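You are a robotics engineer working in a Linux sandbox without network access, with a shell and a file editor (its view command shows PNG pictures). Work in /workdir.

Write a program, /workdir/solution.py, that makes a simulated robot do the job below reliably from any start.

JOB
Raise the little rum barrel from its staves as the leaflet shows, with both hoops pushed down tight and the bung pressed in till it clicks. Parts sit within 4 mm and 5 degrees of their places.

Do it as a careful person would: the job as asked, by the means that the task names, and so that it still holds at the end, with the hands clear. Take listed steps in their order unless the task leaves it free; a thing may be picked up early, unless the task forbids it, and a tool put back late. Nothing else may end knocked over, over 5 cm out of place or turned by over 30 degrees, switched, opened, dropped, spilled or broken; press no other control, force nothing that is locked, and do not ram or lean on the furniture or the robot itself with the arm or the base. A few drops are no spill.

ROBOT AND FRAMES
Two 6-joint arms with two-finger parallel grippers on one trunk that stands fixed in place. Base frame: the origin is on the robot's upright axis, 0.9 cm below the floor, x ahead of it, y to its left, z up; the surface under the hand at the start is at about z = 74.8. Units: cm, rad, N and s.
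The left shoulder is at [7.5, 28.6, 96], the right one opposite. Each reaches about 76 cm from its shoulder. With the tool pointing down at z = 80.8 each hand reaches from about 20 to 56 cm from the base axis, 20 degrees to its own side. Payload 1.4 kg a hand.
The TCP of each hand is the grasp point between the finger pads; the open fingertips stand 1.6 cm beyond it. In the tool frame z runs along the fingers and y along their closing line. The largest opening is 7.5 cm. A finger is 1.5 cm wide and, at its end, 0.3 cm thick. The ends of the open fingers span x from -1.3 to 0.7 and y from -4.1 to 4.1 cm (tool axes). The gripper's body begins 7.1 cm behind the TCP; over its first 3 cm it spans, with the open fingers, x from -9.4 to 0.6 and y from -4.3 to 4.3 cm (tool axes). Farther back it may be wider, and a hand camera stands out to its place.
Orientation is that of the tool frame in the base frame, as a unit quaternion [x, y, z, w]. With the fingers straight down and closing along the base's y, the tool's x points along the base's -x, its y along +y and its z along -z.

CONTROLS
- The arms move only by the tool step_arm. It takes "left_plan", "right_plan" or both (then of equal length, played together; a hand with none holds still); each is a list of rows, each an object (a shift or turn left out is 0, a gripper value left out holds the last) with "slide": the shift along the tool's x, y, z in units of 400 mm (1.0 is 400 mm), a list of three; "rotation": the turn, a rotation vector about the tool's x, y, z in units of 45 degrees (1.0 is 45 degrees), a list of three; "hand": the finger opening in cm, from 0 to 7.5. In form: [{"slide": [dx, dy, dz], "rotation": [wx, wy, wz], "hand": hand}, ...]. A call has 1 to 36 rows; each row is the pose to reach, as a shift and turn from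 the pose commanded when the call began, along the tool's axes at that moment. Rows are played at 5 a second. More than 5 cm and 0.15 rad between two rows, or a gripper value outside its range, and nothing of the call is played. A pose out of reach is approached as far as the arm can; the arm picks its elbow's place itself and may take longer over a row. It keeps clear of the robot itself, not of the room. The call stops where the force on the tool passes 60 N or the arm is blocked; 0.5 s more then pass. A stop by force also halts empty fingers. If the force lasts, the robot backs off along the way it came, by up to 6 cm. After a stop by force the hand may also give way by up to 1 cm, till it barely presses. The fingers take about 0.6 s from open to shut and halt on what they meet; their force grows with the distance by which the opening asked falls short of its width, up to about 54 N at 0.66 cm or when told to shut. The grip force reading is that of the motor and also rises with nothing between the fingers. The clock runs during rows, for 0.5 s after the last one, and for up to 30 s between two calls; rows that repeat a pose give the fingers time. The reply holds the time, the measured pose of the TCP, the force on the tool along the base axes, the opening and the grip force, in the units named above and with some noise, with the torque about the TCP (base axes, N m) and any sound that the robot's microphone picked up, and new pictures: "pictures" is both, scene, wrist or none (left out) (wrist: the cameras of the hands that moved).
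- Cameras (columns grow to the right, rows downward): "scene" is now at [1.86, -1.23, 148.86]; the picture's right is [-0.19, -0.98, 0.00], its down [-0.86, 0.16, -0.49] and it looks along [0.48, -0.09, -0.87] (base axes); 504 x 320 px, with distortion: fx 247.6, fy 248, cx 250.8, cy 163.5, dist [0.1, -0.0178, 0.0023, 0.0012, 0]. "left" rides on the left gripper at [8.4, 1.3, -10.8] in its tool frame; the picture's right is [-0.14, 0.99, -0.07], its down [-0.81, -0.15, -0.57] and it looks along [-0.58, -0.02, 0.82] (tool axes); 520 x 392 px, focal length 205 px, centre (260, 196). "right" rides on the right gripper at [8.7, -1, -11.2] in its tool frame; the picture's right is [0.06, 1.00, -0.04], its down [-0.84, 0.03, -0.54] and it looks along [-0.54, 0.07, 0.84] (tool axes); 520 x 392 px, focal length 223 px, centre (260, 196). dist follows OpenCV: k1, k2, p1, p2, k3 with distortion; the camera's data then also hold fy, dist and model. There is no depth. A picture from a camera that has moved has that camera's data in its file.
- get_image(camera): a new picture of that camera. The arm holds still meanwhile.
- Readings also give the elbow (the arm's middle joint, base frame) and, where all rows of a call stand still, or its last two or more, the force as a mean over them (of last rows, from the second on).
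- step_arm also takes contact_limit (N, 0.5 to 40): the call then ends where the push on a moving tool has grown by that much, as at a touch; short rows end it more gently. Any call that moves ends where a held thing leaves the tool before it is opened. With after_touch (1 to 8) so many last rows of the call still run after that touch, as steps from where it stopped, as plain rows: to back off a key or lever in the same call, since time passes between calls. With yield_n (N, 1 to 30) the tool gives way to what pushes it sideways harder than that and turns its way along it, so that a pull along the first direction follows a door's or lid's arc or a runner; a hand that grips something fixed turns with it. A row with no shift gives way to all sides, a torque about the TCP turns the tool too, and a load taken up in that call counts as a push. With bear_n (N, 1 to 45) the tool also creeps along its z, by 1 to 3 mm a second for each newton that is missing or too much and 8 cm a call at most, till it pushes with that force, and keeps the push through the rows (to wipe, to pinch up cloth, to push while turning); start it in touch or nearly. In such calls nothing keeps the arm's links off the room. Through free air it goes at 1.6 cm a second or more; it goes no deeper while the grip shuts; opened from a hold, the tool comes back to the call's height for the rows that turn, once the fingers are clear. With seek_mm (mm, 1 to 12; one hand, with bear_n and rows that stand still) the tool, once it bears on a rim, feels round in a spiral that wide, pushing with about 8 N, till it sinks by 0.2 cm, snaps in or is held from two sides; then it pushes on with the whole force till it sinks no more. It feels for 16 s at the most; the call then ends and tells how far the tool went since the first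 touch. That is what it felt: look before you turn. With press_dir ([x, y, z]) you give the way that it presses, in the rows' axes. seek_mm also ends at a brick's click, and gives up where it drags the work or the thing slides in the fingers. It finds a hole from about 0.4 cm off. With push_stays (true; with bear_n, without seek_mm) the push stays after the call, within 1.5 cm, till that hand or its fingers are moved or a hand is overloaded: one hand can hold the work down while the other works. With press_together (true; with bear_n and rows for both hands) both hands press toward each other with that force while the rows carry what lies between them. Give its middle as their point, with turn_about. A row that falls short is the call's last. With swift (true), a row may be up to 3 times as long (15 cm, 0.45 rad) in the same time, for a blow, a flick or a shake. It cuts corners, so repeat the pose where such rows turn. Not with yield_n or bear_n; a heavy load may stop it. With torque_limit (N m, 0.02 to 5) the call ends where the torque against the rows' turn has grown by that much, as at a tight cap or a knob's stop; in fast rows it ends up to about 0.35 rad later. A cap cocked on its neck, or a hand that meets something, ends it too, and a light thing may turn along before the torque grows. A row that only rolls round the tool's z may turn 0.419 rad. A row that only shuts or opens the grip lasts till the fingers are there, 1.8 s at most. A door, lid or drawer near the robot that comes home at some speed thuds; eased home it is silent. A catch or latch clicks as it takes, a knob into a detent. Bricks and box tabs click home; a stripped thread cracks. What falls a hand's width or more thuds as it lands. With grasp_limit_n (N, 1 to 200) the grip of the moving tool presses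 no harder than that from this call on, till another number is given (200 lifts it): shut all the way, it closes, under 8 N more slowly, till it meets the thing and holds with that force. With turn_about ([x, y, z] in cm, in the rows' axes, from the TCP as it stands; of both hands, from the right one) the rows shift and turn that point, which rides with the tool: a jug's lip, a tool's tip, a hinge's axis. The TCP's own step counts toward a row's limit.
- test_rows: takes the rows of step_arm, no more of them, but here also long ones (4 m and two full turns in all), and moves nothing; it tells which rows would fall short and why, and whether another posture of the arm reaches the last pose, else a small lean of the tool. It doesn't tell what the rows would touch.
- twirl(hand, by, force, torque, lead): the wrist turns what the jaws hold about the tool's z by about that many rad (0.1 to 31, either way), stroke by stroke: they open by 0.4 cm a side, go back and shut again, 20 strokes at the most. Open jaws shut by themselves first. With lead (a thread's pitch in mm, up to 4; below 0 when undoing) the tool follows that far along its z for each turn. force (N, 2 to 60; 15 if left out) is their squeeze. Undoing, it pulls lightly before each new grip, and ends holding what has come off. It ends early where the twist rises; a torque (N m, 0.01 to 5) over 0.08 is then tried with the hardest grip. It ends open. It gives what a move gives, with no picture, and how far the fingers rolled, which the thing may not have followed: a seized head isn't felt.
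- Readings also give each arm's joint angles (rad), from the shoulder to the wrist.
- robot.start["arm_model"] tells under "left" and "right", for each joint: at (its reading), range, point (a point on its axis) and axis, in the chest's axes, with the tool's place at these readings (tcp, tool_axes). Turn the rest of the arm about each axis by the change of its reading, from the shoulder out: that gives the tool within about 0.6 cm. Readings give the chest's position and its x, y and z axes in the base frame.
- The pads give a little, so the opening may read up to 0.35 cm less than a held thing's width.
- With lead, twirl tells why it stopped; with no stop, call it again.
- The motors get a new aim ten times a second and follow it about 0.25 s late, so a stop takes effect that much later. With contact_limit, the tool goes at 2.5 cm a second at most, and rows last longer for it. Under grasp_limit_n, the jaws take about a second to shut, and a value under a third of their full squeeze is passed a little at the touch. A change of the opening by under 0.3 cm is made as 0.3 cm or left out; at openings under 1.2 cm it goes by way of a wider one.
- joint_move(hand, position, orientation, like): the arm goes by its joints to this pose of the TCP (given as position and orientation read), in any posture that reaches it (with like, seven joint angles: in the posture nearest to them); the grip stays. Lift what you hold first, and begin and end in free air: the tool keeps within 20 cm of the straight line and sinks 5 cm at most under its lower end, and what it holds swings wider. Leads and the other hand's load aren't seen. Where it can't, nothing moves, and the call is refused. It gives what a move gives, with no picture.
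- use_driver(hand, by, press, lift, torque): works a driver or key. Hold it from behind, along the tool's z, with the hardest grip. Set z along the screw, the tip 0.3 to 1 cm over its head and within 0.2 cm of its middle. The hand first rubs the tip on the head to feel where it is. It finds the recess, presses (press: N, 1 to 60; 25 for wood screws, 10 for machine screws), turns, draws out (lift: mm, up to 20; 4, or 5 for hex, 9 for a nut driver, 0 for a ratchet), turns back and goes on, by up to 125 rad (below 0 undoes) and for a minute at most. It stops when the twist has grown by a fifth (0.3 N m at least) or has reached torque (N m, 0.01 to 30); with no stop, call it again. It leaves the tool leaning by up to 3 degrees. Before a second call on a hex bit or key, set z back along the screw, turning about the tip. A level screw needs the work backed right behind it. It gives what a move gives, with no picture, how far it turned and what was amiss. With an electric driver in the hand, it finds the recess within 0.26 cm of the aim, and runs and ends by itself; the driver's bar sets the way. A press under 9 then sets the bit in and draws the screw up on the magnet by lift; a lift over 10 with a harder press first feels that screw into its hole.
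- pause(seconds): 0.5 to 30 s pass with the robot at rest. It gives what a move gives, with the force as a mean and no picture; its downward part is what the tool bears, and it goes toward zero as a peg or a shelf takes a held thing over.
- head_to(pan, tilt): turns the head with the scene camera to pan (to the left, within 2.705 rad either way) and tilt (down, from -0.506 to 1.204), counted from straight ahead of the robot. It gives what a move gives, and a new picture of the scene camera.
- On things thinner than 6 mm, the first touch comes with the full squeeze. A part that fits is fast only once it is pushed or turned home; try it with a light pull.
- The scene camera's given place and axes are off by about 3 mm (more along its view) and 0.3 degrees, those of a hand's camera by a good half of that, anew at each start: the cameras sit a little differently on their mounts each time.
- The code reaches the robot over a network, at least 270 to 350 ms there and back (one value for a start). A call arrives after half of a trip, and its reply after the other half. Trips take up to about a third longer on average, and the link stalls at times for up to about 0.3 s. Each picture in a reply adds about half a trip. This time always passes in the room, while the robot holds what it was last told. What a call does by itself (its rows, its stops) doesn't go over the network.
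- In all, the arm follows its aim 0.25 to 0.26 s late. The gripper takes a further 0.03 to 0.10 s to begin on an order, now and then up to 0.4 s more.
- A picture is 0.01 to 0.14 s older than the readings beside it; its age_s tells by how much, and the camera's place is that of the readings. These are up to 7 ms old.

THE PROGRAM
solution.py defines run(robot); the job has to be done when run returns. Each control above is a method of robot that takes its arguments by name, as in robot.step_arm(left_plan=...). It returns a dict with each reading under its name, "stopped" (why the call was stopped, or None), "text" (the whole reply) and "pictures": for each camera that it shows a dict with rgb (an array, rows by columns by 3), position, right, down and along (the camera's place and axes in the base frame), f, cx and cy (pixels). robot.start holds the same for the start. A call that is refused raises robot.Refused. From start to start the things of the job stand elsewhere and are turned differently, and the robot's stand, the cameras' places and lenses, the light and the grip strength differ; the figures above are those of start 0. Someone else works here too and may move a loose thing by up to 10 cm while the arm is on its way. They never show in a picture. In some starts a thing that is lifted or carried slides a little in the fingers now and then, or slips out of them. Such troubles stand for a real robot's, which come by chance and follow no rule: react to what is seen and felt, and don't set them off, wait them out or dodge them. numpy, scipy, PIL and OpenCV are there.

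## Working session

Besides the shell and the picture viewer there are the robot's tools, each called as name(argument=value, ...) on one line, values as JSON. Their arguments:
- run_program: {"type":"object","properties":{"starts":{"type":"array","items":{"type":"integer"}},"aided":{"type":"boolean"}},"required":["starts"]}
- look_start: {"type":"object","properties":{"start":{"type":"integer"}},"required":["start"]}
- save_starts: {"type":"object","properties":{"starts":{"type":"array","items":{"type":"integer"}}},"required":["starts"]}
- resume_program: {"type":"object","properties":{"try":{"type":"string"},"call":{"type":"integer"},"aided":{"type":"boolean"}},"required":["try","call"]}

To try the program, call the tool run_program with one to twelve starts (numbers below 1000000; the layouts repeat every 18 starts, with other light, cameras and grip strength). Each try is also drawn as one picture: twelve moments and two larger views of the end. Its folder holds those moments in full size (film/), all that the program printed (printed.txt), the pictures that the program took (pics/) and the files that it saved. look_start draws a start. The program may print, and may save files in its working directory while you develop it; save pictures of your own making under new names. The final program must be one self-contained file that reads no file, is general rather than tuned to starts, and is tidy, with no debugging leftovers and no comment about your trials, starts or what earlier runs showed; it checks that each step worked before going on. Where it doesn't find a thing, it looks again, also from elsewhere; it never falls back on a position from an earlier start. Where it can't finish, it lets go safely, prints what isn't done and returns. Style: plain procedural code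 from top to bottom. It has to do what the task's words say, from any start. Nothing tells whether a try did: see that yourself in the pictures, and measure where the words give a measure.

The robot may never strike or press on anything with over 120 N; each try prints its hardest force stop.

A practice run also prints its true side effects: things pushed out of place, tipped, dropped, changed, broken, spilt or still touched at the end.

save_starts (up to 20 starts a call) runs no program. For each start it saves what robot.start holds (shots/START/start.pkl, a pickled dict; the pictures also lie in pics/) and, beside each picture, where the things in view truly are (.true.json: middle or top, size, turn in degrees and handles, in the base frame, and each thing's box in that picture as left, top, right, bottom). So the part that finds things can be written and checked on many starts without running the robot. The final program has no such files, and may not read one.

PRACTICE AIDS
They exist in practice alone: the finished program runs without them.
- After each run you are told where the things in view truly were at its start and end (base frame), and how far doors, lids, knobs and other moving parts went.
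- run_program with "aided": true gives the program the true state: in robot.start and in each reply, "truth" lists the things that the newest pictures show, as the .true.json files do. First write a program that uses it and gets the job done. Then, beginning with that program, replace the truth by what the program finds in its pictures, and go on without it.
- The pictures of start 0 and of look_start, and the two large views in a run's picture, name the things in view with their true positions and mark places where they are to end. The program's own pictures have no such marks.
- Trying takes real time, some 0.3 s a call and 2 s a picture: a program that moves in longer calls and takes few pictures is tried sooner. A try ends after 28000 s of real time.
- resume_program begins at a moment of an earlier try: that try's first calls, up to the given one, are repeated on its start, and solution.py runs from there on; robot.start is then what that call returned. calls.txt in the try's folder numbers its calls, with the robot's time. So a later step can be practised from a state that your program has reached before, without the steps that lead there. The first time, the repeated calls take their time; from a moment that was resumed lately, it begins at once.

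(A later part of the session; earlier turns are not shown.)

```bash
cd /workdir && cat src/8_taking.py | head -c 29000
```

```text
# ---------------------------------------------------------------- taking things and passing them on

STAND_OFF = 5.0
HEAD_DIP = 0.15       # the tilt at which the head goes in between the staves
PASSED_ON = STAVES + tuple(HOOPS)
PARTS = PASSED_ON + ("head", "bung")
SQUARE = np.array(rectangle(-1, 1, -1, 1, 0))
LEADING_POINTS = {kind: SQUARE * [0.5, 1.8, 0] + [-1.1, 0, -STAVE_END] if kind in STAVES else 0.6 * SHAPES[kind]["radius"] * SQUARE
                  for kind in SHAPES}


def grip_family(spots, frames, slants, depths, widths, costs=0.0):
    """Grips that meet a thing at these spots, close along the frames' y and come along their z, slanted about y."""
    spot, flip, slant, depth = grid(np.arange(len(spots)), [0, np.pi], slants, depths)
    T = (shift(*np.transpose(spots)) @ frames)[spot] @ spin(EZ, flip) @ spin(EY, -slant) @ shift(0.3 * depth, 0, depth - FINGERTIP)
    return {"T": T, "held": T, "slide": 0 * depth, "width": np.broadcast_to(widths, len(spots))[spot], "span": np.max(widths) + 0 * depth,
            "cost": np.broadcast_to(costs, len(spots))[spot] + 0.8 * (slant - 0.2) ** 2 + 0.4 / depth ** 2}


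def scoop_family(rims, tilts, width, span):
    """Grips that slide one finger under a raised rim, which tilts up as they shut. The rims' y points down, their z inward."""
    rim, flip, slant, tilt, drop = grid(np.arange(len(rims)), [0, np.pi], [-0.1, 0.25, 0.6], tilts, [0.45, 0.6, 0.8, 1.0])
    fingers = spin(EZ, flip) @ spin(EY, -slant) @ shift(0, 0, -FINGERTIP)
    return {"T": rims[rim] @ shift(0, drop, -0.3) @ spin(EX, -tilt) @ shift(0, -span / 2 - 0.4) @ fingers,
            "held": rims[rim] @ shift(0, -width / 2, np.minimum(drop / np.sin(tilt), 2.0)) @ fingers,
            "slide": np.minimum(0.6 + drop / np.tan(tilt), 2.3), "width": width + 0 * drop, "span": span + 0 * drop,
            "cost": 1 + 2 * (slant - 0.1) ** 2 + 2 * (np.sin(tilt) / drop) ** 2 + 0.3 / drop ** 2}


def stave_grips(size):
    """By the edges, or by the faces from a side or from an end."""
    def radii(z):
        return [np.interp(z, STAVE_SECTIONS[:, 0], column) for column in STAVE_SECTIONS.T[1:]]

    z, roll, way = grid([-5.0, -4.0, -3.0, -1.5, 0, 1.5, 4.0, 5.0], [-0.2, 0, 0.2], [1, -1])
    outside = radii(z)[1]
    families = [grip_family(size * np.c_[outside * np.cos(EIGHTH / 2) - STAVE_RADIUS, 0 * z, z],
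                            spin(EZ, roll) @ spin(EY, way * np.pi / 2), [-0.6, -0.3, 0, 0.25, 0.5, 0.75, 1.0], [0.42, 0.55, 0.7, 0.9, 1.4],
                            2 * size * outside * np.sin(EIGHTH / 2), 0.01 * (z + 2) ** 2 + 2.5 * abs(roll))]
    z, roll, way = grid([-5.2, -3.5, -1.8, 0, 1.4, 3.7], [-0.2, 0, 0.2], [1, -1])
    inside, outside = radii(z)
    families.append(grip_family(size * np.c_[(inside + outside) / 2 - STAVE_RADIUS, 0 * z, z],
                                spin(EY, -0.04 * z) @ spin(EZ, roll) @ spin(EX, way * np.pi / 2) @ spin(EZ, np.pi / 2),
                                [-0.4, -0.1, 0.2, 0.5, 0.8], [0.8, 1.4], size * (outside - inside), 0.01 * (z + 2) ** 2 + 3 * abs(roll)))
    for z, lean, way, depth in ((-6.3, 0.17, 0, 1.1), (6.27, -0.21, np.pi, 1.0)):
        inside, outside = radii(z)
        families.append(grip_family(size * np.array([[(inside + outside) / 2 - STAVE_RADIUS, 0, z]]),
                                    spin(EY, lean) @ spin(EX, way) @ spin(EZ, np.pi / 2), np.arange(-0.2, 0.9, 0.12), [depth],
                                    size * (outside - inside)))
        rim = shift(-0.5 * size, 0, np.sign(z) * size * STAVE_END) @ spin(EY, lean) @ spin(EX, way) @ spin(EZ, -np.pi / 2)
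        families.append(scoop_family(rim[None], [0.2, 0.35, 0.5], size * 1.4, 6.6))
    z, way = grid([-6.5, -5.5, -4.5, -3, 4, 5, 6], [1, -1])
    rims = shift(*size * np.array([radii(z)[1] * np.cos(EIGHTH / 2) - STAVE_RADIUS, way * radii(z)[1] * np.sin(EIGHTH / 2), z]))
    families.append(scoop_family(rims @ spin(EX, way * np.pi / 2) @ spin(EZ, -np.pi / 2), [0.4, 0.55, 0.7], size * 1.3, 5.2))
    z, way = grid([-2, 0, 2], [1, -1])
    rims = shift(*size * np.array([radii(z)[0] - STAVE_RADIUS, 2.35 * way, z]))
    families.append(scoop_family(rims @ spin(EX, way * np.pi / 2) @ spin(EZ, np.pi / 2), [0.35, 0.5], size * 1.3, 5.2))
    return joined(families)


def round_grips(size, kind):
    """The head by its collar, the bung by its cap, a hoop or the foot's band by its wall."""
    if kind in ("head", "bung"):
        width, rolls, slants = (3.12, [0.2], []) if kind == "head" else (2.52, [0.35, 0.62, 0.72], [-1.1, -0.82, 0.42, 0.7, 0.9, 1.1])
        bearing, roll = grid(np.arange(24) * np.pi / 24, np.r_[0, rolls, np.negative(rolls)])
        height = 1.7 + 0 * roll if kind == "head" else 2.2 - 0.3 * abs(roll)
        return grip_family(size * np.outer(height, EZ), spin(EZ, bearing) @ spin(EX, np.pi + roll), [-0.55, -0.28, 0, 0.28, 0.55] + slants,
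                           [0.65], size * (width * np.cos(roll) + 1.2 * np.sin(abs(roll))), 5 * abs(roll))
    around = spin(EZ, np.arange(24) * np.pi / 12)
    lower, upper, height = HOOPS.get(kind, (5.28, 6.29, BAND_HEIGHT))
    return grip_family(size * apply(around, [[0, upper - 0.08, height]])[:, 0],
                       around @ spin(EX, np.pi + np.arctan2(lower - upper, height)), [-0.55, -0.28, 0, 0.28, 0.5, 0.75],
                       [0.55 * min(height, 3) * size], 0.3)


def grips_for(w, kind):
    """Poses of the tool on a thing, with its width there and what speaks against each. The firm ones serve in mid-air."""
    kind = kind.replace("tap", "oak")
    if kind not in w["grips"]:
        grips = w["grips"][kind] = stave_grips(w["size"]) if kind in STAVES else round_grips(w["size"], kind)
        grips["firm"] = (grips["cost"] < grips["cost"].min() + 0.15) | by_upper_end(grips) & (grips["slide"] == 0)
    return w["grips"][kind]


def by_upper_end(grips):
    return (grips["held"][:, 2, 3] > 5.3) & (grips["held"][:, 2, 2] < -0.5) & (grips["width"] < 3)


def reach_costs(w, hand, least, poses, *more):
    """How awkward these tool poses are for this arm, each together with the further ones, and its postures in them."""
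    q, room = postures(w, hand, poses)
    for other in more:
        near, other_room = postures(w, hand, other)
        room = np.where(abs(near - q).max(-1) < 0.7, np.minimum(room, other_room), 0)
    return np.where(room > least, 0.08 / np.maximum(room, 0.03), np.inf), q


def with_air(scene, q, costs, least, count=400):
    """Adds to the lowest of these costs for a lack of air around the postures; the others are given up."""
    best = np.argsort(costs)[:count]
    best, result = best[np.isfinite(costs[best])], np.full(len(costs), np.inf)
    if len(best):
        air = clearance(scene, q[best])
        result[best] = np.where(air > least, costs[best] + 0.1 / (air - least + 0.15).clip(0.1), np.inf)
    return result


def taking_costs(w, hand, thing, grips, onward=0.0, without=(), gaps=(1.8, 0.8)):
    """For each grip: how awkward it is to take the thing so from where it lies and go on, and the opening for it."""
    poses, lowest = thing["T"] @ grips["T"], hull(w, thing)[:, 2].min()
    scene = scene_for(w, hand, None, without, alone=True) | {"floor": lowest if abs(lowest - w["table"]) < 0.7 else w["table"]}
    costs, q = reach_costs(w, hand, 0.02, poses, poses @ shift(0, 0, -STAND_OFF), shift(-1, 0, 3) @ poses,
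                           poses @ shift(0, 0, grips["slide"]))
    tips = apply(poses, FINGERTIP * EZ + SQUARE * [0.45, 0.5, 0] + SQUARE * EY * np.where(grips["slide"], grips["span"], grips["width"])[:, None, None] / 2)
    costs += grips["cost"] + onward + np.where(tips[..., 2].min(1) > scene["floor"], 0, np.inf)
    costs += sum(6 / (1 + (norm(apply(poses, 3 * SQUARE) - apply(T, 3 * SQUARE)).max(1) / 2.5) ** 2) for T in thing["missed"])
    best, openings = np.full(len(costs), np.inf), np.zeros(len(costs))
    for span in np.unique(grips["span"]):
        for gap, extra in zip(gaps, (np.where(grips["slide"], np.inf, 0), 0.7)):
            scene["opening"] = min(span + gap, 7.5)
            tried = with_air(scene, q, np.where(grips["span"] == span, costs + extra, np.inf), 0.08, 500)
            for back in (1.5, STAND_OFF):
                tried = with_air(scene, joints_for(hand, poses @ shift(0, 0, -back)), tried, 0.15, 100)
            openings, best = np.where(tried < best, scene["opening"], openings), np.minimum(tried, best)
    return best, openings


def upright(thing, places):
    return thing["kind"] in STAVES and places[..., 2, 2].min() > 0.9


def hovering(thing, places):
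    """Where a thing is held before it is set down at these places."""
    if upright(thing, places):
        return places @ shift(1.5, 0, 4.5)
    return shift(0, 0, 3.5) @ places @ spin(EY, HEAD_DIP * (thing["kind"] == "head"))


def placing_costs(w, hand, thing, grips, places, least_room, least_air):
    """For each grip and each of these poses of the thing: how awkward it is to set it down there from above."""
    costs = np.full((len(grips["held"]), len(places)), np.inf)
    usable = by_upper_end(grips) if upright(thing, places) else grips["cost"] < grips["cost"].min() + (1.2 if thing["kind"] in PASSED_ON else 9)
    for family in (usable & (grips["width"] > 4), usable & (grips["width"] <= 4)):
        if family.any():
            poses, above = ((T @ grips["held"][family, None]).reshape(-1, 4, 4) for T in (places, hovering(thing, places)))
            reach, q = reach_costs(w, hand, least_room, poses, above, poses @ shift(0, 0, -3.5))
            scene = scene_for(w, hand, grips["width"][family].max() + 0.6, [thing], alone=True) | {"load": np.zeros((0, 3))}
            reach = reach.reshape(-1, len(places)) + grips["cost"][family, None]
            reach[reach.argsort().argsort() > 400 / family.sum() + 2] = np.inf
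            costs[family] = with_air(scene, q, reach.ravel(), least_air, 15000).reshape(reach.shape)
    return costs


def steer(w, hand, thing, place, eyes, within, tries=4, slack=0.6):
    """Brings the tool, or what it holds, to a pose in the thing's frame, as seen by these hands. Trims the aim for the arm's sag."""
    arm = w["arms"][hand]
    for _ in range(tries):
        aim = thing["T"] @ place @ (inverse(arm["grip"]) if arm["held"] else pose())
        glide(w, hand, shift(*arm["trim"]) @ aim)
        short = (aim - tool(w, hand))[:3, 3]
        arm["trim"] = np.clip(arm["trim"] + 0.6 * max(norm(short) - 0.15, 0) * unit(short), -0.3, [0.3, 0.3, 0.8])
        check_hold(w, hand)
        look(w, *eyes)
        now = arm["held"]["T"] if arm["held"] else tool(w, hand)
        marks = w["size"] * LEADING_POINTS[arm["held"]["kind"]] if arm["held"] else FINGERTIP * np.array([EZ])
        miss = norm(apply(now, marks) - apply(thing["T"] @ place, marks)).max()
        say("  steer", hand, "miss", miss, apply(inverse(thing["T"] @ place) @ now, marks).mean(0) - marks.mean(0), np.degrees(difference(inverse(thing["T"] @ place) @ now, pose())[:3]), arm["trim"])  # DEV
        if miss < within:
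            break
    if miss > within + slack:
        raise RuntimeError("the %s hand stayed %.1f cm off its aim" % (hand, miss))


def confirm(w, thing, least=0.45):
    """Gives up the belief about a thing that the last look didn't bear out."""
    if thing["shown"] > 25 and thing["support"] < least:
        if not holder(w, thing):
            lose(thing)
        raise RuntimeError("the %s is not where it was thought to be" % thing["kind"])


def close_on(w, hand, thing, grips, number):
    """Shuts the fingers on a thing, and checks its width between them."""
    arm = w["arms"][hand]
    before = arm["opening"]
    if not attempt(w, set_fingers, hand, 0):
        set_fingers(w, hand, 0)
    if not max(grips["width"][number] - 0.55, 0.08) < arm["opening"] < grips["width"][number] + 0.4:
        set_fingers(w, hand, before)
        glide(w, hand, tool(w, hand) @ shift(0, 0, -STAND_OFF))
        raise RuntimeError("the %s hand missed its grip on the %s" % (hand, thing["kind"]))
    giver = holder(w, thing)
    if giver:
        w["arms"][giver]["held"] = None
    arm.update(held=thing, width=grips["width"][number])
    if grips["slide"][number]:
        put(w, thing, tool(w, hand) @ inverse(grips["held"][number]), [0.15] * 3 + [0.6] * 3)
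    else:
        off_centre = (inverse(tool(w, hand)) @ thing["T"] @ grips["T"][number])[1, 3]
        put(w, thing, shift(*-off_centre * tool(w, hand)[:3, 1]) @ thing["T"], [0.06] * 3 + [0.3] * 3)


def approach(w, hand, thing, grip, opening):
    """Brings the tool to a pose on a thing at rest. Where its own camera shows little of the thing, the other hand watches."""
    eyes = [hand]
    park(w, OTHER[hand])
    travel(w, hand, joints_for(hand, thing["T"] @ grip @ shift(0, 0, -STAND_OFF)), opening)
    forget(w, thing["terms"], [0.03] * 3 + [0.2] * 3, 1.0)
    look(w, hand, reaches=(12, 7, 4, 2))
    if thing["shown"] < 45:
        eyes = HANDS
        watch(w, OTHER[hand], thing["T"][:3, 3], np.array([joints(w, hand), joints_for(hand, thing["T"] @ grip)]))
        relocate(w, thing, [thing["T"]], *eyes)
    confirm(w, thing)
    steer(w, hand, thing, grip @ shift(0, 0, -2), eyes, 0.3, 2)
    confirm(w, thing)
    steer(w, hand, thing, grip, eyes, 0.15, 2)
    park(w, OTHER[hand])


def take(w, hand, thing, grips, number, opening):
    """Takes a thing from where it lies, and lifts it clear."""
    thing["missed"].append(thing["T"] @ grips["T"][number])
    approach(w, hand, thing, grips["T"][number], opening)
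    if grips["slide"][number]:
        start = thing["T"] @ grips["T"][number]
        glide(w, hand, shift(*grips["slide"][number] * unit(start[:3, 2] * [1, 1, 0])) @ start, step=0.4)
    close_on(w, hand, thing, grips, number)
    lift(w, hand, 6)
    thing["missed"].clear()
    inspect(w, thing, hand)
    if thing["support"] - chance_fit(thing) < 0.62:
        watch(w, OTHER[hand], thing["T"][:3, 3], joints(w, hand)[None])
        inspect(w, thing, *HANDS)


def chance_fit(thing):
    """How much support a wrong pose may gain by chance, with so few of a thing's edge points in view."""
    return 1.25 / np.sqrt(thing["shown"] + 1)


def relocate(w, thing, guesses, *eyes):
    """Finds a thing that may have jumped to near any of these poses, the likeliest first.
    The less of a held thing is in view, the better any pose but the first has to fit."""
    views, found = [picture(w, hand) for hand in eyes], []
    others = [other for other in known(w, thing, the(w, "leaflet")) if any(in_sight(view, other, 42) for view in views)]
    for T in guesses:
        guess = {"kind": thing["kind"], "T": T}
        share = settle(w, views, guess, others, (14, 8, 4, 2), ANY_WAY / 2)
        found.append((share - bool(found and holder(w, thing)) * chance_fit(guess), guess["T"]))
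        share, T = max(found, key=lambda pair: pair[0])
        if share > 0.85 - 0.004 * len(found):
            break
    say("  inspect", len(found), found[0][0], share, difference(T, thing["T"]))  # DEV
    put(w, thing, T if share > 0.5 else thing["T"], [0.04] * 3 + [0.3] * 3)
    fit_world(w, views, (6, 4, 2), PLAY / 4, 42)
    dev_look(w, views)  # DEV
    return views


def slipped(w, thing):
    """Poses that a held thing may have got to by sliding or turning in the fingers."""
    fingers = tool(w, holder(w, thing))
    slips = w["dice"].normal(0, [0.12, 0.2, 0.06, 0.5, 0.1, 0.5], (80, 6)) * np.interp(np.arange(80), [0, 15, 35, 80], [0, 1.5, 1.5, 3.5])[:, None]
    return [fingers @ nudged(pose(), slip) @ inverse(fingers) @ thing["T"] for slip in slips]


def inspect(w, thing, *eyes):
    """Finds how a held thing sits in the hand."""
    study_staves(w, relocate(w, thing, slipped(w, thing), *eyes), [thing])


def lift(w, hand, height):
    """Raises the tool, and draws it in where the arm is too short for that."""
    start = tool(w, hand)
    inward = unit((arm_root(hand) - start[:3, 3]) * [1, 1, 0])
    poses = shift(*np.transpose(height * (EZ + np.arange(0, 1, 0.1)[:, None] * inward))) @ start
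    glide(w, hand, poses[np.minimum(postures(w, hand, poses)[1], 0.02).argmax()])
    check_hold(w, hand)


def park(w, hand):
    if norm(joints(w, hand) - PARKED) > 0.3:
        travel(w, hand, PARKED)


def crowding(many, one):
    """For each of many grips on a thing: how much that gripper and one in the other grip are in each other's way."""
    balls = np.r_[PALM_BALLS, [(0, 0, 0.6, 1), (-0.8, 0, -1.4, 1.7), (-2, 0, -4.4, 2.8)]]
    gaps = (cdist(apply(many, balls[:, :3]).reshape(-1, 3), apply(one, balls[:, :3])) - balls[:, 3]).min(1)
    gaps = (gaps.reshape(len(many), -1) - balls[:, 3]).min(1)
    return np.where(gaps > 1, 2 / gaps.clip(1, 4), np.inf)


def meeting_poses(w, count):
    return pose(Rotation.random(count, random_state=w["dice"]).as_matrix(),
                w["dice"].uniform([26, -20, w["table"] + 10], [48, 20, w["table"] + 34], (count, 3)))


def passing_costs(w, grips, held):
    """For each giving hand, each firm grip of the other, and each of these tool poses of its own: how awkward that is."""
    firm, marks = grips["T"][grips["firm"]], [[0, 0, 0], [-4, 0, -16], [9, 0, -12]]
    if "chances" not in grips:
        poses = meeting_poses(w, 5000)
        left, right = (np.float32([postures(w, hand, poses @ T)[1] > 0.15 for T in firm]) for hand in HANDS)
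        grips["chances"] = {"left": right @ left.T, "right": left @ right.T}
    like = cdist(apply(held, marks).reshape(-1, 9), apply(firm, marks).reshape(-1, 9)).argmin(1)
    costs = np.array([crowding(held, T) for T in firm]) + grips["cost"][grips["firm"], None] + 0.7
    return {hand: costs + 5 / (grips["chances"][hand][:, like] + 0.5) for hand in HANDS}


def onward_costs(w, thing, grips, places):
    """For each hand and grip: how awkward it is to get the thing to one of the places, from hand to hand if need be."""
    placing = onward = {hand: placing_costs(w, hand, thing, grips, places, 0.14, 0.0).min(1) for hand in HANDS}
    if thing["kind"] in PASSED_ON:
        passing = grips["passing"] = grips.get("passing") or passing_costs(w, grips, grips["held"])
        for _ in range(3):
            onward = {hand: np.minimum(placing[hand], (passing[hand] + onward[OTHER[hand]][grips["firm"], None]).min(0)) for hand in HANDS}
    say("placing", [placing[hand].min() for hand in HANDS])  # DEV
    return onward


def plan_meeting(w, giver, grips, onward, variety):
    """The giver's posture for passing on what it holds, and the grip in which the other hand takes it."""
    arm, taker = w["arms"][giver], OTHER[giver]
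    own, back, poses = inverse(arm["grip"]), shift(0, 0, -STAND_OFF), meeting_poses(w, 40000)
    costs = np.where(grips["firm"], onward, np.inf)
    costs[grips["firm"]] += passing_costs(w, grips, own[None])[giver][:, 0]
    chosen = np.argsort(costs + w["dice"].uniform(0, variety, len(costs)))[:15]
    giving, _ = reach_costs(w, giver, 0.1, poses @ own, poses @ own @ back)
    giving += 0.03 * (poses[:, 2, 3] - w["table"]) + 0.1 * (12 - inside_table(w, poses[:, :3, 3])).clip(0)
    giving += 0.1 * (18 - norm(poses[:, :2, 3] - site_of(w))).clip(0)
    poses, giving = poses[np.isfinite(giving)], giving[np.isfinite(giving)]
    tools = poses @ grips["T"][chosen, None]
    total = reach_costs(w, taker, 0.1, tools, tools @ back)[0] + giving + costs[chosen, None]
    scenes = scene_for(w, giver, alone=True), scene_for(w, taker, 7.5, alone=True)
    total[total.argsort().argsort() > 80] = np.inf
    for k, n in zip(*np.unravel_index(np.argsort(total, None)[:np.isfinite(total).sum()], total.shape)):
        giver_q = joints_for(giver, poses[n] @ own @ shift(0, 0, np.linspace(0, -STAND_OFF, 3)))
        taker_q = joints_for(taker, tools[k, n] @ shift(0, 0, np.linspace(0, -STAND_OFF, 3)))
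        (a, radii), (b, _) = arm_balls(giver, giver_q, arm["width"] + 2), arm_balls(taker, taker_q, grips["width"][chosen[k]] + 2)
        gaps = norm(a[:, None, :, None] - b[None, :, None]) - radii - radii[:, None]
        if (gaps.min() > 1.0 and min(gaps[..., -10:].min(), gaps[..., -10:, :].min()) > 3
                and min(clearance(scene, q).min() for scene, q in zip(scenes, (giver_q, taker_q))) > 2.5):
            return giver_q[0], chosen[k]
    return None


def pass_on(w, giver, posture, grips, number):
    """Passes what one hand holds to the other."""
    taker, thing, grip = OTHER[giver], w["arms"][giver]["held"], grips["T"][number]
    park(w, taker)
    travel(w, giver, posture)
    for _ in range(2):
        ready = thing["T"] @ grip @ shift(0, 0, -STAND_OFF)
        travel(w, taker, joints_for(taker, ready), min(grips["width"][number] + 2.2, 7.5))
        inspect(w, thing, *HANDS)
        confirm(w, thing, 0.58)
        if norm(apply(inverse(ready) @ thing["T"] @ grip, -STAND_OFF * EZ)) < 1.2:
            break
    steer(w, taker, thing, grip @ shift(0, 0, -3), HANDS, 0.4, 2)
    steer(w, taker, thing, grip, HANDS, 0.15, 3)
    close_on(w, taker, thing, grips, number)
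    set_fingers(w, giver, w["arms"][giver]["width"] + 2)
    glide(w, giver, tool(w, giver) @ shift(0, 0, -STAND_OFF))
    check_hold(w, taker)
    inspect(w, thing, *HANDS)
    confirm(w, thing)


def present_grip(w, hand):
    arm = w["arms"][hand]
    return {"held": inverse(arm["grip"])[None], "width": np.array([arm["width"]]), "cost": np.zeros(1)}


def burden(w, thing):
    """The things that lie on this one."""
    own = skin(w, thing)
    plan, found = cKDTree(own[:, :2]), []
    for other in known(w, thing, the(w, "leaflet")):
        points = skin(w, other)
        gap, below = plan.query(points[:, :2], distance_upper_bound=0.25)
        rise = points[gap < 1, 2] - own[below[gap < 1], 2]
        if len(rise) > 10 and rise.mean() > 0.5 and not other["kind"].endswith("block"):
            found.append(other)
    return found


def pick_up(w, things, grips, onward):
    """Takes the handiest of these like things, those near the foot first. Tells whether any could be taken."""
    options = []
    for thing in things:
        for hand in HANDS if not burden(w, thing) and len(thing["missed"]) < 2 else ():
            costs, openings = taking_costs(w, hand, thing, grips, onward[hand])
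            costs += 0.2 * min(norm(thing["T"][:2, 3] - site_of(w) - [5, 0]), 25)
            options.append((costs.min(), hand, thing, grips, costs.argmin(), openings[costs.argmin()]))
    cost, *choice = min(options, key=lambda option: option[0], default=[np.inf])
    if np.isfinite(cost):
        say("take", choice[1]["kind"], choice[1]["T"][:3, 3], choice[0], "costs", np.array([o[0] for o in options]).round(1), "grip", grips["T"][choice[3]][:3, 3], grips["T"][choice[3]][:3, 2], choice[4])  # DEV
        take(w, *choice)
    return np.isfinite(cost)


def fetch(w, things, places, depth=3):
    """Gets the handiest of these like things into a hand that can set it at one of the places. Gives hand and place.
    Where none can be taken, works toward that, through at most depth things that are in each other's way."""
    lay_aside(w, things)
    kind = things[0]["kind"]
    grips = grips_for(w, kind)
    onward = onward_costs(w, things[0], grips, places)
    if not any(holder(w, thing) for thing in things) and not pick_up(w, things, grips, onward):
        for thing in things:
            del thing["missed"][:-1]
        badly_turned = [thing for thing in things if not thing["missed"] and at_hand(w, thing)]
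        if badly_turned and places[0, 2, 3] > w["table"] + 9:
            set_down(w, badly_turned[0], free_places(w, badly_turned[0], site_of(w)))
        elif depth:
            any(free_up(w, thing, site_of(w), depth - 1) for thing in things)
        raise RuntimeError("no hand could take the %s as it lay" % kind)
    thing = next(thing for thing in things if holder(w, thing))
    for _ in range(6):
        if thing["kind"] != kind:
            raise RuntimeError("the stave in hand is no %s" % kind)
        hand = holder(w, thing)
        snap(w, "held")  # DEV
        costs = placing_costs(w, hand, thing, present_grip(w, hand), places, 0.05, -0.35)[0]
        if np.isfinite(costs.min()):
            return hand, costs.argmin()
        meetings = (plan_meeting(w, hand, grips, onward[OTHER[hand]], variety) for variety in (0.5, 0.5, 3, 6, 6))
        meeting = kind in PASSED_ON and next(filter(None, meetings), None)
        if not meeting:
            break
        say("pass", hand, meeting[0], grips["T"][meeting[1]][:3, 3], grips["T"][meeting[1]][:3, 2])  # DEV
        pass_on(w, hand, meeting[0], grips, meeting[1])
    raise RuntimeError("no hand can bring the %s to its place" % kind)


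def let_go(w, hand, gap=0.6):
    arm = w["arms"][hand]
    if arm["push"].any():
        ease_off(w, hand)
    thing, arm["held"] = arm["held"], None
    set_fingers(w, hand, max(arm["width"], arm["opening"]) + gap)
    put(w, thing, thing["T"], [0.04] * 3 + [0.3] * 3)
    glide(w, hand, tool(w, hand) @ shift(0, 0, -3.5))


# ---------------------------------------------------------------- making room on the table

def plan_of(w, things):
    """The things' outlines as seen from above."""
    return cKDTree(np.concatenate([hull(w, thing)[::2, :2] for thing in things] + [np.zeros((1, 2))]))


def free_places(w, thing, site, turn=None):
    """Poses in which a thing can lie, or touch if turned so, on the bare table, clear of the others and of the barrel's site."""
    x, y, yaw, side = w["dice"].uniform([24, -48, 0, 0], [56, 48, 2 * np.pi, 1], (3000, 4)).T
    places = shift(x, y) @ spin(EZ, yaw)
    if turn is not None:
        places = places @ pose(turn)
    elif thing["kind"] in STAVES:
        places = places @ spin(EY, np.where((side > 0.5) | (thing["kind"] == "tap stave"), -np.pi / 2, np.pi / 2))
    points = apply(places, carrying(w, {}, thing, pose())["load"])
    places[:, 2, 3] += w["table"] - (w["size"] * SHAPES[thing["kind"]]["quads"] @ places[:, 2, :3].T).min((0, 1))
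    air = np.minimum(plan_of(w, known(w, thing)).query(points[..., :2], distance_upper_bound=9)[0], inside_table(w, points) - 2)
    air = np.minimum(air, norm(points[..., :2] - site) - 11).min(1)
    return places[np.argsort(0.02 * norm(places[:, :2, 3] - [35, 0]) - air.clip(max=3.5))[:min((air > 0.8).sum(), 50)]]


def set_down(w, thing, places, depth=3):
    """Takes a thing to one of these poses on the table."""
    if not len(places):
        raise RuntimeError("no room on the table for the %s" % thing["kind"])
    hand, number = fetch(w, [thing], places, depth)
    say("set down", thing["kind"], places[number][:3, 3])  # DEV
    park(w, OTHER[hand])
    travel(w, hand, joints_for(hand, hovering(thing, places[number]) @ inverse(w["arms"][hand]["grip"])))
    look(w, hand)
    for height in (1.2, -0.1):
        steer(w, hand, {"T": shift(0, 0, height)}, places[number], [hand], 0.4, 2, 1.5)
    let_go(w, hand, 1.2)
    look(w, hand, reaches=(12, 7, 4, 2))
    park(w, hand)
    confirm(w, thing)


def ease_of_taking(w, thing, without=()):
    return min(taking_costs(w, hand, thing, grips_for(w, thing["kind"]), 0, without)[0].min() for hand in HANDS)


def at_hand(w, thing):
    return not burden(w, thing) and np.isfinite(ease_of_taking(w, thing))


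def shoves(w, thing):
    """Ways to push or drag a thing along the table: a frame at its outline or top with x along the way, the stroke, and its pose then."""
    is_stave, axis = thing["kind"] in STAVES, thing["T"][:3, 2]
    for number in range(0, 8, 1 + is_stave):
        frame = shift(*thing["T"][:2, 3], w["table"]) @ spin(EZ, np.arctan2(axis[1], axis[0]) + number * EIGHTH)
        points = apply(inverse(frame), hull(w, thing))
        for aside, stroke in [(0, 4), (0, 8)] + [(-5.5, 4.5), (5.5, 4.5)] * (is_stave and number % 4 == 2):
            across = points[abs(points[:, 1] - aside) < 1.2, 0]
            move = spin(EZ, -np.arctan(stroke / aside)) if aside else shift(stroke)
            if len(across):
                yield (frame @ shift(across.max() - 0.5 if thing["kind"] in HOOPS else across.min(), aside), stroke,
                       frame @ move @ inverse(frame) @ thing["T"])
        if is_stave and abs(thing["T"][2, 0]) > 0.9:
            yield frame @ shift(1, 0, points[norm(points[:, :2]) < 1.5, 2].max()), 8, shift(*8 * frame[:3, 0]) @ thing["T"]


def plan_shove(w, thing):
    """The push with shut fingers that makes a thing easiest to take: its cost, the hand, its first and last pose,
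    the thing's pose then, and whether the fingers are on top."""
    back, yaw, pitch = grid([0.7, 1.2, 1.8], [-0.5, 0, 0.5], [-0.5, 0, 0.3, 0.55, 0.75, 0.9])
    hooks = grip_family(np.outer(-back, EX), spin(EZ, yaw) @ spin(EY, pitch) @ END_FOR_END @ spin(EZ, np.pi / 2),
                        [-0.3, 0, 0.3, 0.6], [1.0], 0.0, abs(yaw) + 2 * pitch ** 2)
    tips = apply(hooks["T"], FINGERTIP * EZ + SQUARE * [0.6, 0.25, 0])
    hooks["T"][:, :3, 3] += np.c_[-np.repeat(back, len(tips) // len(back)), 0 * tips[:, 0, 0], 0.3 + np.ptp(tips[..., 2], axis=1) / 2] - tips.mean(1)
    ly
```

```bash
cd /workdir && cat src/8_taking.py | tail -c +29001; cat src/7_moving.py
```

```text
ing = [other for other in loose(w, *PARTS) if other is not thing and not upright(other, other["T"])]
    firm, light = (cKDTree(np.concatenate([hull(w, other) for other in group] + [np.zeros((1, 3))])) for group in (known(w, thing, *lying), lying))
    best, points = (np.inf,), w["size"] * SHAPES[thing["kind"]]["edge"][::3]
    for frame, stroke, result in shoves(w, thing):
        swept = apply(tool_line(thing["T"], result, 1.5)[1:], points)
        cost = sum(weight * np.isfinite(tree.query(swept, distance_upper_bound=0.4)[0]).any(1).mean() for weight, tree in ((12, firm), (4, light)))
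        if inside_table(w, result[:3, 3]) < 6 or cost > 8:
            continue
        far = min(norm(result[:2, 3] - arm_root(hand)[:2]) for hand in HANDS)
        cost += min(ease_of_taking(w, thing | {"T": result}, [thing]), 8) + 0.2 * abs(far - 40)
        cost += (frame[2, 3] > w["table"] + 0.5) + w["dice"].uniform(0, 1)
        tools = hooks | {"T": inverse(thing["T"]) @ frame @ hooks["T"]}
        ends = frame @ shift(stroke + 0.5) @ hooks["T"]
        for hand in HANDS if cost < best[0] else ():
            reach, q = reach_costs(w, hand, 0.02, ends, shift(0, 0, 3) @ ends)
            costs = taking_costs(w, hand, thing, tools, cost + with_air(scene_for(w, hand, 0, [thing], True), q, reach, 0.1), gaps=[0])[0]
            if costs.min() < best[0]:
                best = (costs.min(), hand, tools["T"][costs.argmin()], inverse(thing["T"]) @ ends[costs.argmin()], result,
                        frame[2, 3] > w["table"] + 0.5)
    return best


def shove(w, thing):
    """Pushes a thing to where it can be taken. Tells whether there was a way to."""
    cost, *plan = plan_shove(w, thing)
    if plan:
        hand, first, last, result, on_top = plan
        say("shove", thing["kind"], thing["T"][:3, 3], "to", result[:3, 3], hand, cost, on_top)  # DEV
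        approach(w, hand, thing, first, 0)
        if on_top:
            glide(w, hand, shift(0, 0, -0.7) @ thing["T"] @ first, push=-4 * EZ)
        glide(w, hand, shift(0, 0, -0.7 * on_top) @ thing["T"] @ last, step=0.4, push=-4 * on_top * EZ)
        thing["T"] = result
        lift(w, hand, 5)
        park(w, hand)
        lose(thing)
        look_around(w)
    return bool(plan)


def neighbours(w, thing):
    """The loose parts close to a thing, the nearest first."""
    plan = plan_of(w, [thing])
    gaps = [(plan.query(hull(w, other)[::3, :2])[0].min() - 0.3 * (hull(w, other)[:, 2].max() - w["table"]), other)
            for other in loose(w, *PARTS) if other is not thing]
    return [other for gap, other in sorted(gaps, key=lambda pair: pair[0]) if gap < 3]


def free_up(w, thing, site, depth=2):
    """Does one thing toward getting at a part: lays aside what is in its way, or pushes it. Tells whether it could."""
    above, near = burden(w, thing), neighbours(w, thing)
    crowded = above or np.isfinite(ease_of_taking(w, thing, near))
    if not crowded and shove(w, thing):
        return True
    for other in above or near:
        if at_hand(w, other):
            set_down(w, other, free_places(w, other, site), depth)
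            return True
    return bool(crowded and shove(w, thing)) or depth > 0 and any(free_up(w, other, site, depth - 1) for other in near)


# ---------------------------------------------------------------- keeping clear of things

AIR = np.array([1.7, 1.6, 2.8, 1.8, 1.6])      # gaps kept on the way from place to place; the last is from the table's edge
PARKED = np.array([-0.45, -0.1, 1.6, 1.2, 1.57, 0])
DRAWN_IN = np.array([0.3, 0.25, 2.25, 0.95, 1.57, 0])
JOINT_WEIGHT = np.array([1.5, 1.5, 1.2, 0.8, 0.7, 0.5])
BALL_MARGIN = np.r_[np.tile(np.interp(FINGER_BALLS[:, 2], [-7, -1], [0.4, 0]), 2), [0.4] * len(PALM_BALLS), [1.0] * 10]


def hull(w, thing):
    """Points on a thing's skin and edges, with a berth around the tap."""
    shape = SHAPES[thing["kind"]]
    berth = (0.5 * (shape["paint"] == BRASS)[:, None] * shape["normal"])[shape["skin face"]]
    return apply(thing["T"], w["size"] * np.r_[shape["skin"] + berth, shape["edge"][shape["crease"]]])


def scene_for(w, hand, opening=None, without=(), alone=False):
    """What this arm has to keep clear of, and what it carries."""
    arm, other = w["arms"][hand], w["arms"][OTHER[hand]]
    points = [hull(w, thing)[::4 if thing["kind"] == "leaflet" else 1]
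              for thing in known(w, arm["held"], other["held"] if alone else None, *without)]
    points = np.concatenate(points + [np.zeros((1, 3))])
    scene = {"hand": hand, "opening": arm["opening"] if opening is None else opening, "load": np.zeros((0, 3)),
             "points": cKDTree(points, balanced_tree=False), "floor": w["table"], "misread": joint_errors(w, hand, DRAWN_IN),
             "other": None if alone else arm_balls(OTHER[hand], joints(w, OTHER[hand]), other["opening"])}
    return carrying(w, scene, arm["held"], arm["grip"]) if arm["held"] else scene


def carrying(w, scene, thing, in_hand):
    points = SHAPES[thing["kind"]]["edge"]
    return scene | {"load": apply(in_hand, w["size"] * points[np.linspace(0, len(points) - 1, 90).astype(int)])}


def body_gaps(points):
    """How far these points are from the room that the robot keeps for its own body: chest plate, mast and shoulders."""
    x, y, z = np.moveaxis(points, -1, 0)
    beyond = np.array([[x - 16, x - 10, np.hypot(x - 6, abs(y) - 30) - 5.5], [z - 88, abs(y) - 11, z - 100]]).clip(0)
    return np.hypot(*beyond).min(0)


def gaps_around(scene, q):
    """For each posture: how far the arm is from the things and from all else, then the same for its load, up to 3 cm."""
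    centres, radii = arm_balls(scene["hand"], q, scene["opening"])
    load = apply(tool_pose(scene["hand"], q), scene["load"])
    centres, radii = np.concatenate([centres, load], 1), np.r_[radii + BALL_MARGIN, np.zeros(load.shape[1])]
    things, rest = np.zeros(centres.shape[:2]), centres[..., 2] - scene["floor"]
    as_read = np.concatenate([arm_balls(scene["hand"], q - scene["misread"], 7.5)[0], load], 1)
    rest = np.minimum(rest, body_gaps(np.array([centres + 1.5 * EX, as_read])).min(0))
    for group, reach in ((radii < 1, 4), (radii >= 1, 9)):
        things[:, group] = scene["points"].query(centres[:, group], eps=0.03, distance_upper_bound=reach)[0]
    if scene["other"]:
        apart = cdist(centres.reshape(-1, 3), scene["other"][0]) - scene["other"][1]
        rest = np.minimum(rest, apart.min(1).reshape(rest.shape))
    return np.concatenate([part.min(-1, initial=3.0) for part in np.split(np.array([things, rest]) - radii, [len(BALL_MARGIN)], -1)]).T


def clearance(scene, q):
    return gaps_around(scene, np.reshape(q, (-1, 6))).min(1)


def joint_line(start, goal, step):
    return np.linspace(start, goal, int(norm((goal - start) * JOINT_WEIGHT) / step) + 2)


def tool_line(start, goal, step):
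    change = difference(goal, start)
    shares = np.linspace(0, 1, int(max(norm(change[3:]), 15 * norm(change[:3])) / step) + 2)[1:]
    return np.array([nudged(start, share * change) for share in shares])


def plan_route(w, scene, start, goal):
    """Postures that lead from start to goal through free air, with any load kept over the table."""
    def air(q):
        inside = inside_table(w, apply(tool_pose(scene["hand"], q), scene["load"]).mean(1)) - 1 if len(scene["load"]) else np.full(len(q), 3.0)
        return np.c_[gaps_around(scene, q), inside]

    def passable(q):
        away = [end.min() + care * (end - end.min()) + 4 * norm((q - at) * JOINT_WEIGHT)[:, None] for end, at in zip(ends, (start, goal))]
        return (air(q) >= np.minimum(np.minimum(*away), 0.4 + care * (AIR - 0.4))).all(1)

    ends, trees = air(np.array([start, goal])) - 0.15, ([[start]], [[goal]])       # each entry of a tree is a route from that end
    for round_number in range(70):
        care = np.interp(round_number, [12, 60], [1, 0])
        tips = [np.array([route[-1] for route in tree]) for tree in trees]
        apart = cdist(tips[0] * JOINT_WEIGHT, tips[1] * JOINT_WEIGHT)
        for _ in range(min(round_number * 3 + 1, 6)):
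            a, b = np.unravel_index(np.argmin(apart + w["dice"].uniform(0, 9, (len(apart), 1)) + w["dice"].uniform(0, 9, len(apart.T))), apart.shape)
            if passable(joint_line(tips[0][a], tips[1][b], 0.04)).all():
                route, short = trees[0][a] + trees[1][b][::-1], [0]
                while short[-1] < len(route) - 1:
                    short.append(next(k for k in range(len(route) - 1, 0, -1)
                                      if k == short[-1] + 1 or passable(joint_line(route[short[-1]], route[k], 0.04)).all()))
                return [route[k] for k in short]
        for tree, tip in zip(trees, tips):
            aims = w["dice"].choice(tip, 30) + w["dice"].normal([0, -0.5, 0, 0, 0, 0], 1 / JOINT_WEIGHT, (30, 6)) * w["dice"].uniform(0.05, 0.7, (30, 1))
            aims = aims.clip(JOINT_LOW + 0.15, JOINT_HIGH - 0.15)
            nearest = cdist(aims * JOINT_WEIGHT, tip * JOINT_WEIGHT).argmin(1)
            step = (aims - tip[nearest]) / np.maximum(norm((aims - tip[nearest]) * JOINT_WEIGHT) / 0.4, 1)[:, None]
            lines = tip[nearest] + np.linspace(0.1, 1, 10)[:, None, None] * step
            free = passable(lines.reshape(-1, 6)).reshape(10, -1).cumprod(0).sum(0)
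            tree.extend([tree[nearest[k]] + [lines[free[k] - 2, k]] for k in np.flatnonzero(free > 1)])
    raise RuntimeError("no free way for the %s arm" % scene["hand"])


def postures(w, hand, poses):
    """True joint angles for these tool poses, and how far the motors then are from their stops."""
    q = joints_for(hand, poses)
    made_up = q - joints_for(hand, shift(*-root_shift(w, hand)) @ poses)
    read = q - w["arms"][hand]["errors"][:6] - made_up / np.maximum(abs(made_up).max(-1, keepdims=True) / MOST_MADE_UP, 1)
    return q, np.minimum(joint_room(read), joint_room(q + [0, 0, 0.1, 0, 0, 0]))


# ---------------------------------------------------------------- moving and looking

def play_rows(w, hand, commands, opening=None, **manner):
    arm = w["arms"][hand]
    rows = [{"slide": (step[:3, 3] / 40).tolist(), "rotation": (Rotation.from_matrix(step[:3, :3]).as_rotvec() / EIGHTH).tolist()}
            for step in inverse(arm["command"]) @ commands]
    if opening is not None:
        rows[0]["hand"] = float(np.clip(opening, 0, 7.5))
    reply = w["robot"].step_arm(**{hand + "_plan": rows}, **manner)
    note_readings(w, reply)
    DEV['cmd'] = commands[-1]; dev_reply(w, hand, reply)  # DEV
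    short = "out of reach" in reply["text"]
    arm.update(command=commands[-1], adrift=arm["adrift"] or short)
    if reply["stopped"] or short and not (arm["push"].any() or set_command(w, hand, commands[-1])):
        arm.update(command=read_pose(reply, hand), adrift=True, push=0 * EZ)
        set_command(w, hand, arm["command"])
        check_hold(w, hand)
        raise RuntimeError("the %s arm was stopped: %s" % (hand, reply["stopped"] or "out of reach"))


def strain(w, hand, q, push):
    """How far the soft joints' commands have to lead them, to bear what the hand holds and to push so with the fingertips."""
    arm, T = w["arms"][hand], tool_pose(hand, q)
    torque = push @ jacobian(hand, q, apply(T, FINGERTIP * EZ))[3:]
    if arm["held"]:
        torque += WEIGHTS[arm["held"]["kind"]] * jacobian(hand, q, (T @ arm["grip"])[:3, 3])[5]
    return torque / STIFFNESS


def follow(w, hand, path, opening=None, push=0 * EZ):
    """Goes through these true postures, leading each joint by what friction, load and push hold back."""
    arm = w["arms"][hand]
    at, way, lead, commands = arm["read"], arm["way"], np.zeros(6), [arm["command"]]
    errors = joint_errors(w, hand, at)
    for q, arm["push"] in zip(path, np.linspace(arm["push"] * push.any(), push, len(path) + 1)[1:]):
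        errors = joint_errors(w, hand, q - joint_errors(w, hand, q - errors, way), way)
        way, lead = np.clip(way + (q - errors - at) / 0.003, -1, 1), np.clip(lead + 2.5 * (q - errors - at), -LAG, LAG)
        at = q - errors
        motors = np.clip(at + lead + strain(w, hand, q, arm["push"]), JOINT_LOW - 0.02, JOINT_HIGH + 0.02)
        commands.extend(tool_line(commands[-1], tool_pose(hand, motors), 2.1))
    arm["aim"] = at  # DEV
    for first in range(1, len(commands), 36):
        play_rows(w, hand, commands[first:first + 36], opening)


def glide(w, hand, *poses, step=0.7, push=0 * EZ):
    """Moves the tool along straight lines through these poses."""
    line = np.concatenate([tool_line(a, b, step) for a, b in zip((tool(w, hand),) + poses, poses)])
    path, room = postures(w, hand, np.repeat(line, 1 + push.any() * 4 // len(line), 0))
    if room.min() < -0.05:
        raise RuntimeError("out of the %s arm's reach" % hand)
    follow(w, hand, path, push=push)


def bear(w, hand, push, *poses):
    """Pushes with this force while the tool passes over these poses, at whatever height it has got to."""
    sunk = tool(w, hand)[2, 3] - poses[0][2, 3]
    glide(w, hand, *shift(0, 0, sunk) @ poses, step=0.3, push=push)


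def push_down(w, hand, T, force):
    """Pushes down at this pose. What would take too long a lead of the joints, the robot's own pressing adds,
    along the way in which the soft arm has to be led for a straight push."""
    arm, q = w["arms"][hand], joints(w, hand)
    give, at_tool = strain(w, hand, q, -EZ) - strain(w, hand, q, 0 * EZ), jacobian(hand, q, T[:3, 3])[3:]
    led = min(force, 0.24 / abs(give).max(), 13 / norm(at_tool @ give))
    if not arm["adrift"] or not arm["push"].any():
        bear(w, hand, -led * EZ, T)
    if force > led + 2 or arm["adrift"]:
        aim, arm["adrift"] = arm["command"], True
        way = unit(np.linalg.solve(at_tool @ np.linalg.inv(jacobian(hand, joints_for(hand, aim), aim[:3, 3]))[:, 3:], at_tool @ give))
        say("  creep", way)  # DEV
        play_rows(w, hand, [aim] * 14, bear_n=float(np.clip(-way[2] * force, 1, 45)), push_stays=True, press_dir=(way @ aim[:3, :3]).tolist())


def ease_off(w, hand):
    """Ends a push, with the tool staying where it is."""
    w["arms"][hand]["push"] = 0 * EZ
    if not set_command(w, hand, tool_pose(hand, w["arms"][hand]["read"])):
        glide(w, hand, tool(w, hand))


def travel(w, hand, goal, opening=None):
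    """Takes the arm to a posture through free air."""
    arm = w["arms"][hand]
    scene = scene_for(w, hand, max(opening or 0, arm["opening"]))
    route = plan_route(w, scene, joints(w, hand), goal)
    path = np.concatenate([joint_line(a, b, 0.075) for a, b in zip(route, route[1:])])
    arm["trim"] = np.zeros(3)
    follow(w, hand, path, opening)
    if abs(arm["read"] - joints_for(hand, arm["command"])).max() > 0.12:
        ease_off(w, hand)
        raise RuntimeError("the %s arm was held up on its way" % hand)
    set_command(w, hand, arm["command"])
    check_hold(w, hand)


def set_command(w, hand, T):
    """Gives the arm an absolute aim, from which later rows are counted."""
    try:
        reply = w["robot"].joint_move(hand=hand, position=T[:3, 3].tolist(),
                                      orientation=Rotation.from_matrix(T[:3, :3]).as_quat().tolist())
    except w["robot"].Refused as refusal:
        print("refused", refusal)  # DEV
        return False
    note_readings(w, reply)
    w["arms"][hand].update(command=read_pose(reply, hand) if reply["stopped"] else T, adrift=bool(reply["stopped"]))
    return not reply["stopped"]


def set_fingers(w, hand, opening):
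    play_rows(w, hand, [w["arms"][hand]["command"]] * 2, opening)


def check_hold(w, hand):
    arm = w["arms"][hand]
    if arm["held"] and arm["opening"] < min(arm["width"] / 4, 0.3):
        thing, arm["held"] = arm["held"], None
        lose(thing)
        raise RuntimeError("the %s slipped out of the %s hand" % (thing["kind"], hand))


def picture(w, hand):
    reply = w["robot"].get_image(camera=hand)
    note_readings(w, reply)
    return new_view(w, hand, reply["pictures"][hand]) | {"call": DEV["n"]}  # DEV
    return new_view(w, hand, reply["pictures"][hand])


def look(w, *hands, reaches=(8, 4, 2)):
    """Takes pictures with these hands and corrects all beliefs by them."""
    views = [picture(w, hand) for hand in hands]
    for thing in known(w):
        forget(w, thing["terms"], np.repeat([0.015, 0.12] if holder(w, thing) else [0.002, 0.02], 3), 1.0)
    fit_world(w, views, reaches, PLAY / 4, 42)
    dev_look(w, views)  # DEV
    return views


def viewpoints(w, hand, point, distances, slopes):
    """Postures in which this hand's camera has the point in the free part of its picture, and the cameras' poses."""
    bearing, slope, distance, roll, aside = grid(np.arange(0, 6.2, 0.35), slopes, distances, np.arange(0, 6.2, 0.4), [-0.35, 0, 0.35])
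    cameras = (shift(*point) @ spin(EZ, bearing) @ spin(EY, np.pi / 2 + slope) @ shift(0, 0, -distance) @ spin(EZ, roll)
               @ spin(EY, aside) @ spin(EX, -0.33))
    q, room = postures(w, hand, cameras @ inverse(mount(w, hand)))
    return q[room > 0.08], cameras[room > 0.08]


def first_clear(w, scene, q, cost, air):
    """The cheapest of these postures that has so much air around it."""
    order = np.argsort(cost)[:1500]
    for first in range(0, len(order), 50):
        clear = clearance(scene, q[order[first:first + 50]]) >= air
        if clear.any():
            return q[order[first + clear.argmax()]]
    return None


def watch(w, hand, point, working, facing=0 * EX):
    """Takes this hand to where its camera sees the point while the other arm is in the working postures."""
    centres, radii = arm_balls(OTHER[hand], working, 4)
    centres, radii = centres[:, radii > 1].reshape(-1, 3), np.tile(radii[radii > 1], len(working))
    q, cameras = viewpoints(w, hand, point, (20, 24, 29, 35), (0.35, 0.6, 0.85))
    sight = cameras[:, :3, 3] - point
    hidden = sum((cdist(point + share * sight, centres) < radii + 1).any(1) for share in (0.3, 0.45, 0.6, 0.8))
    alike = abs(unit(sight) @ unit((tool_pose(OTHER[hand], working[-1]) @ mount(w, OTHER[hand]))[:3, 3] - point))
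    cost = norm(sight) / 12 + 2 * hidden + alike - 0.8 * unit(sight) @ facing + 0.15 * norm((q - joints(w, hand)) * JOINT_WEIGHT)
    scene = scene_for(w, hand)
    scene["other"] = (np.r_[scene["other"][0], centres, [point]], np.r_[scene["other"][1], radii + 2, 7])
    best = first_clear(w, scene, q, cost, 2.5)
    travel(w, hand, PARKED if best is None else best)
```

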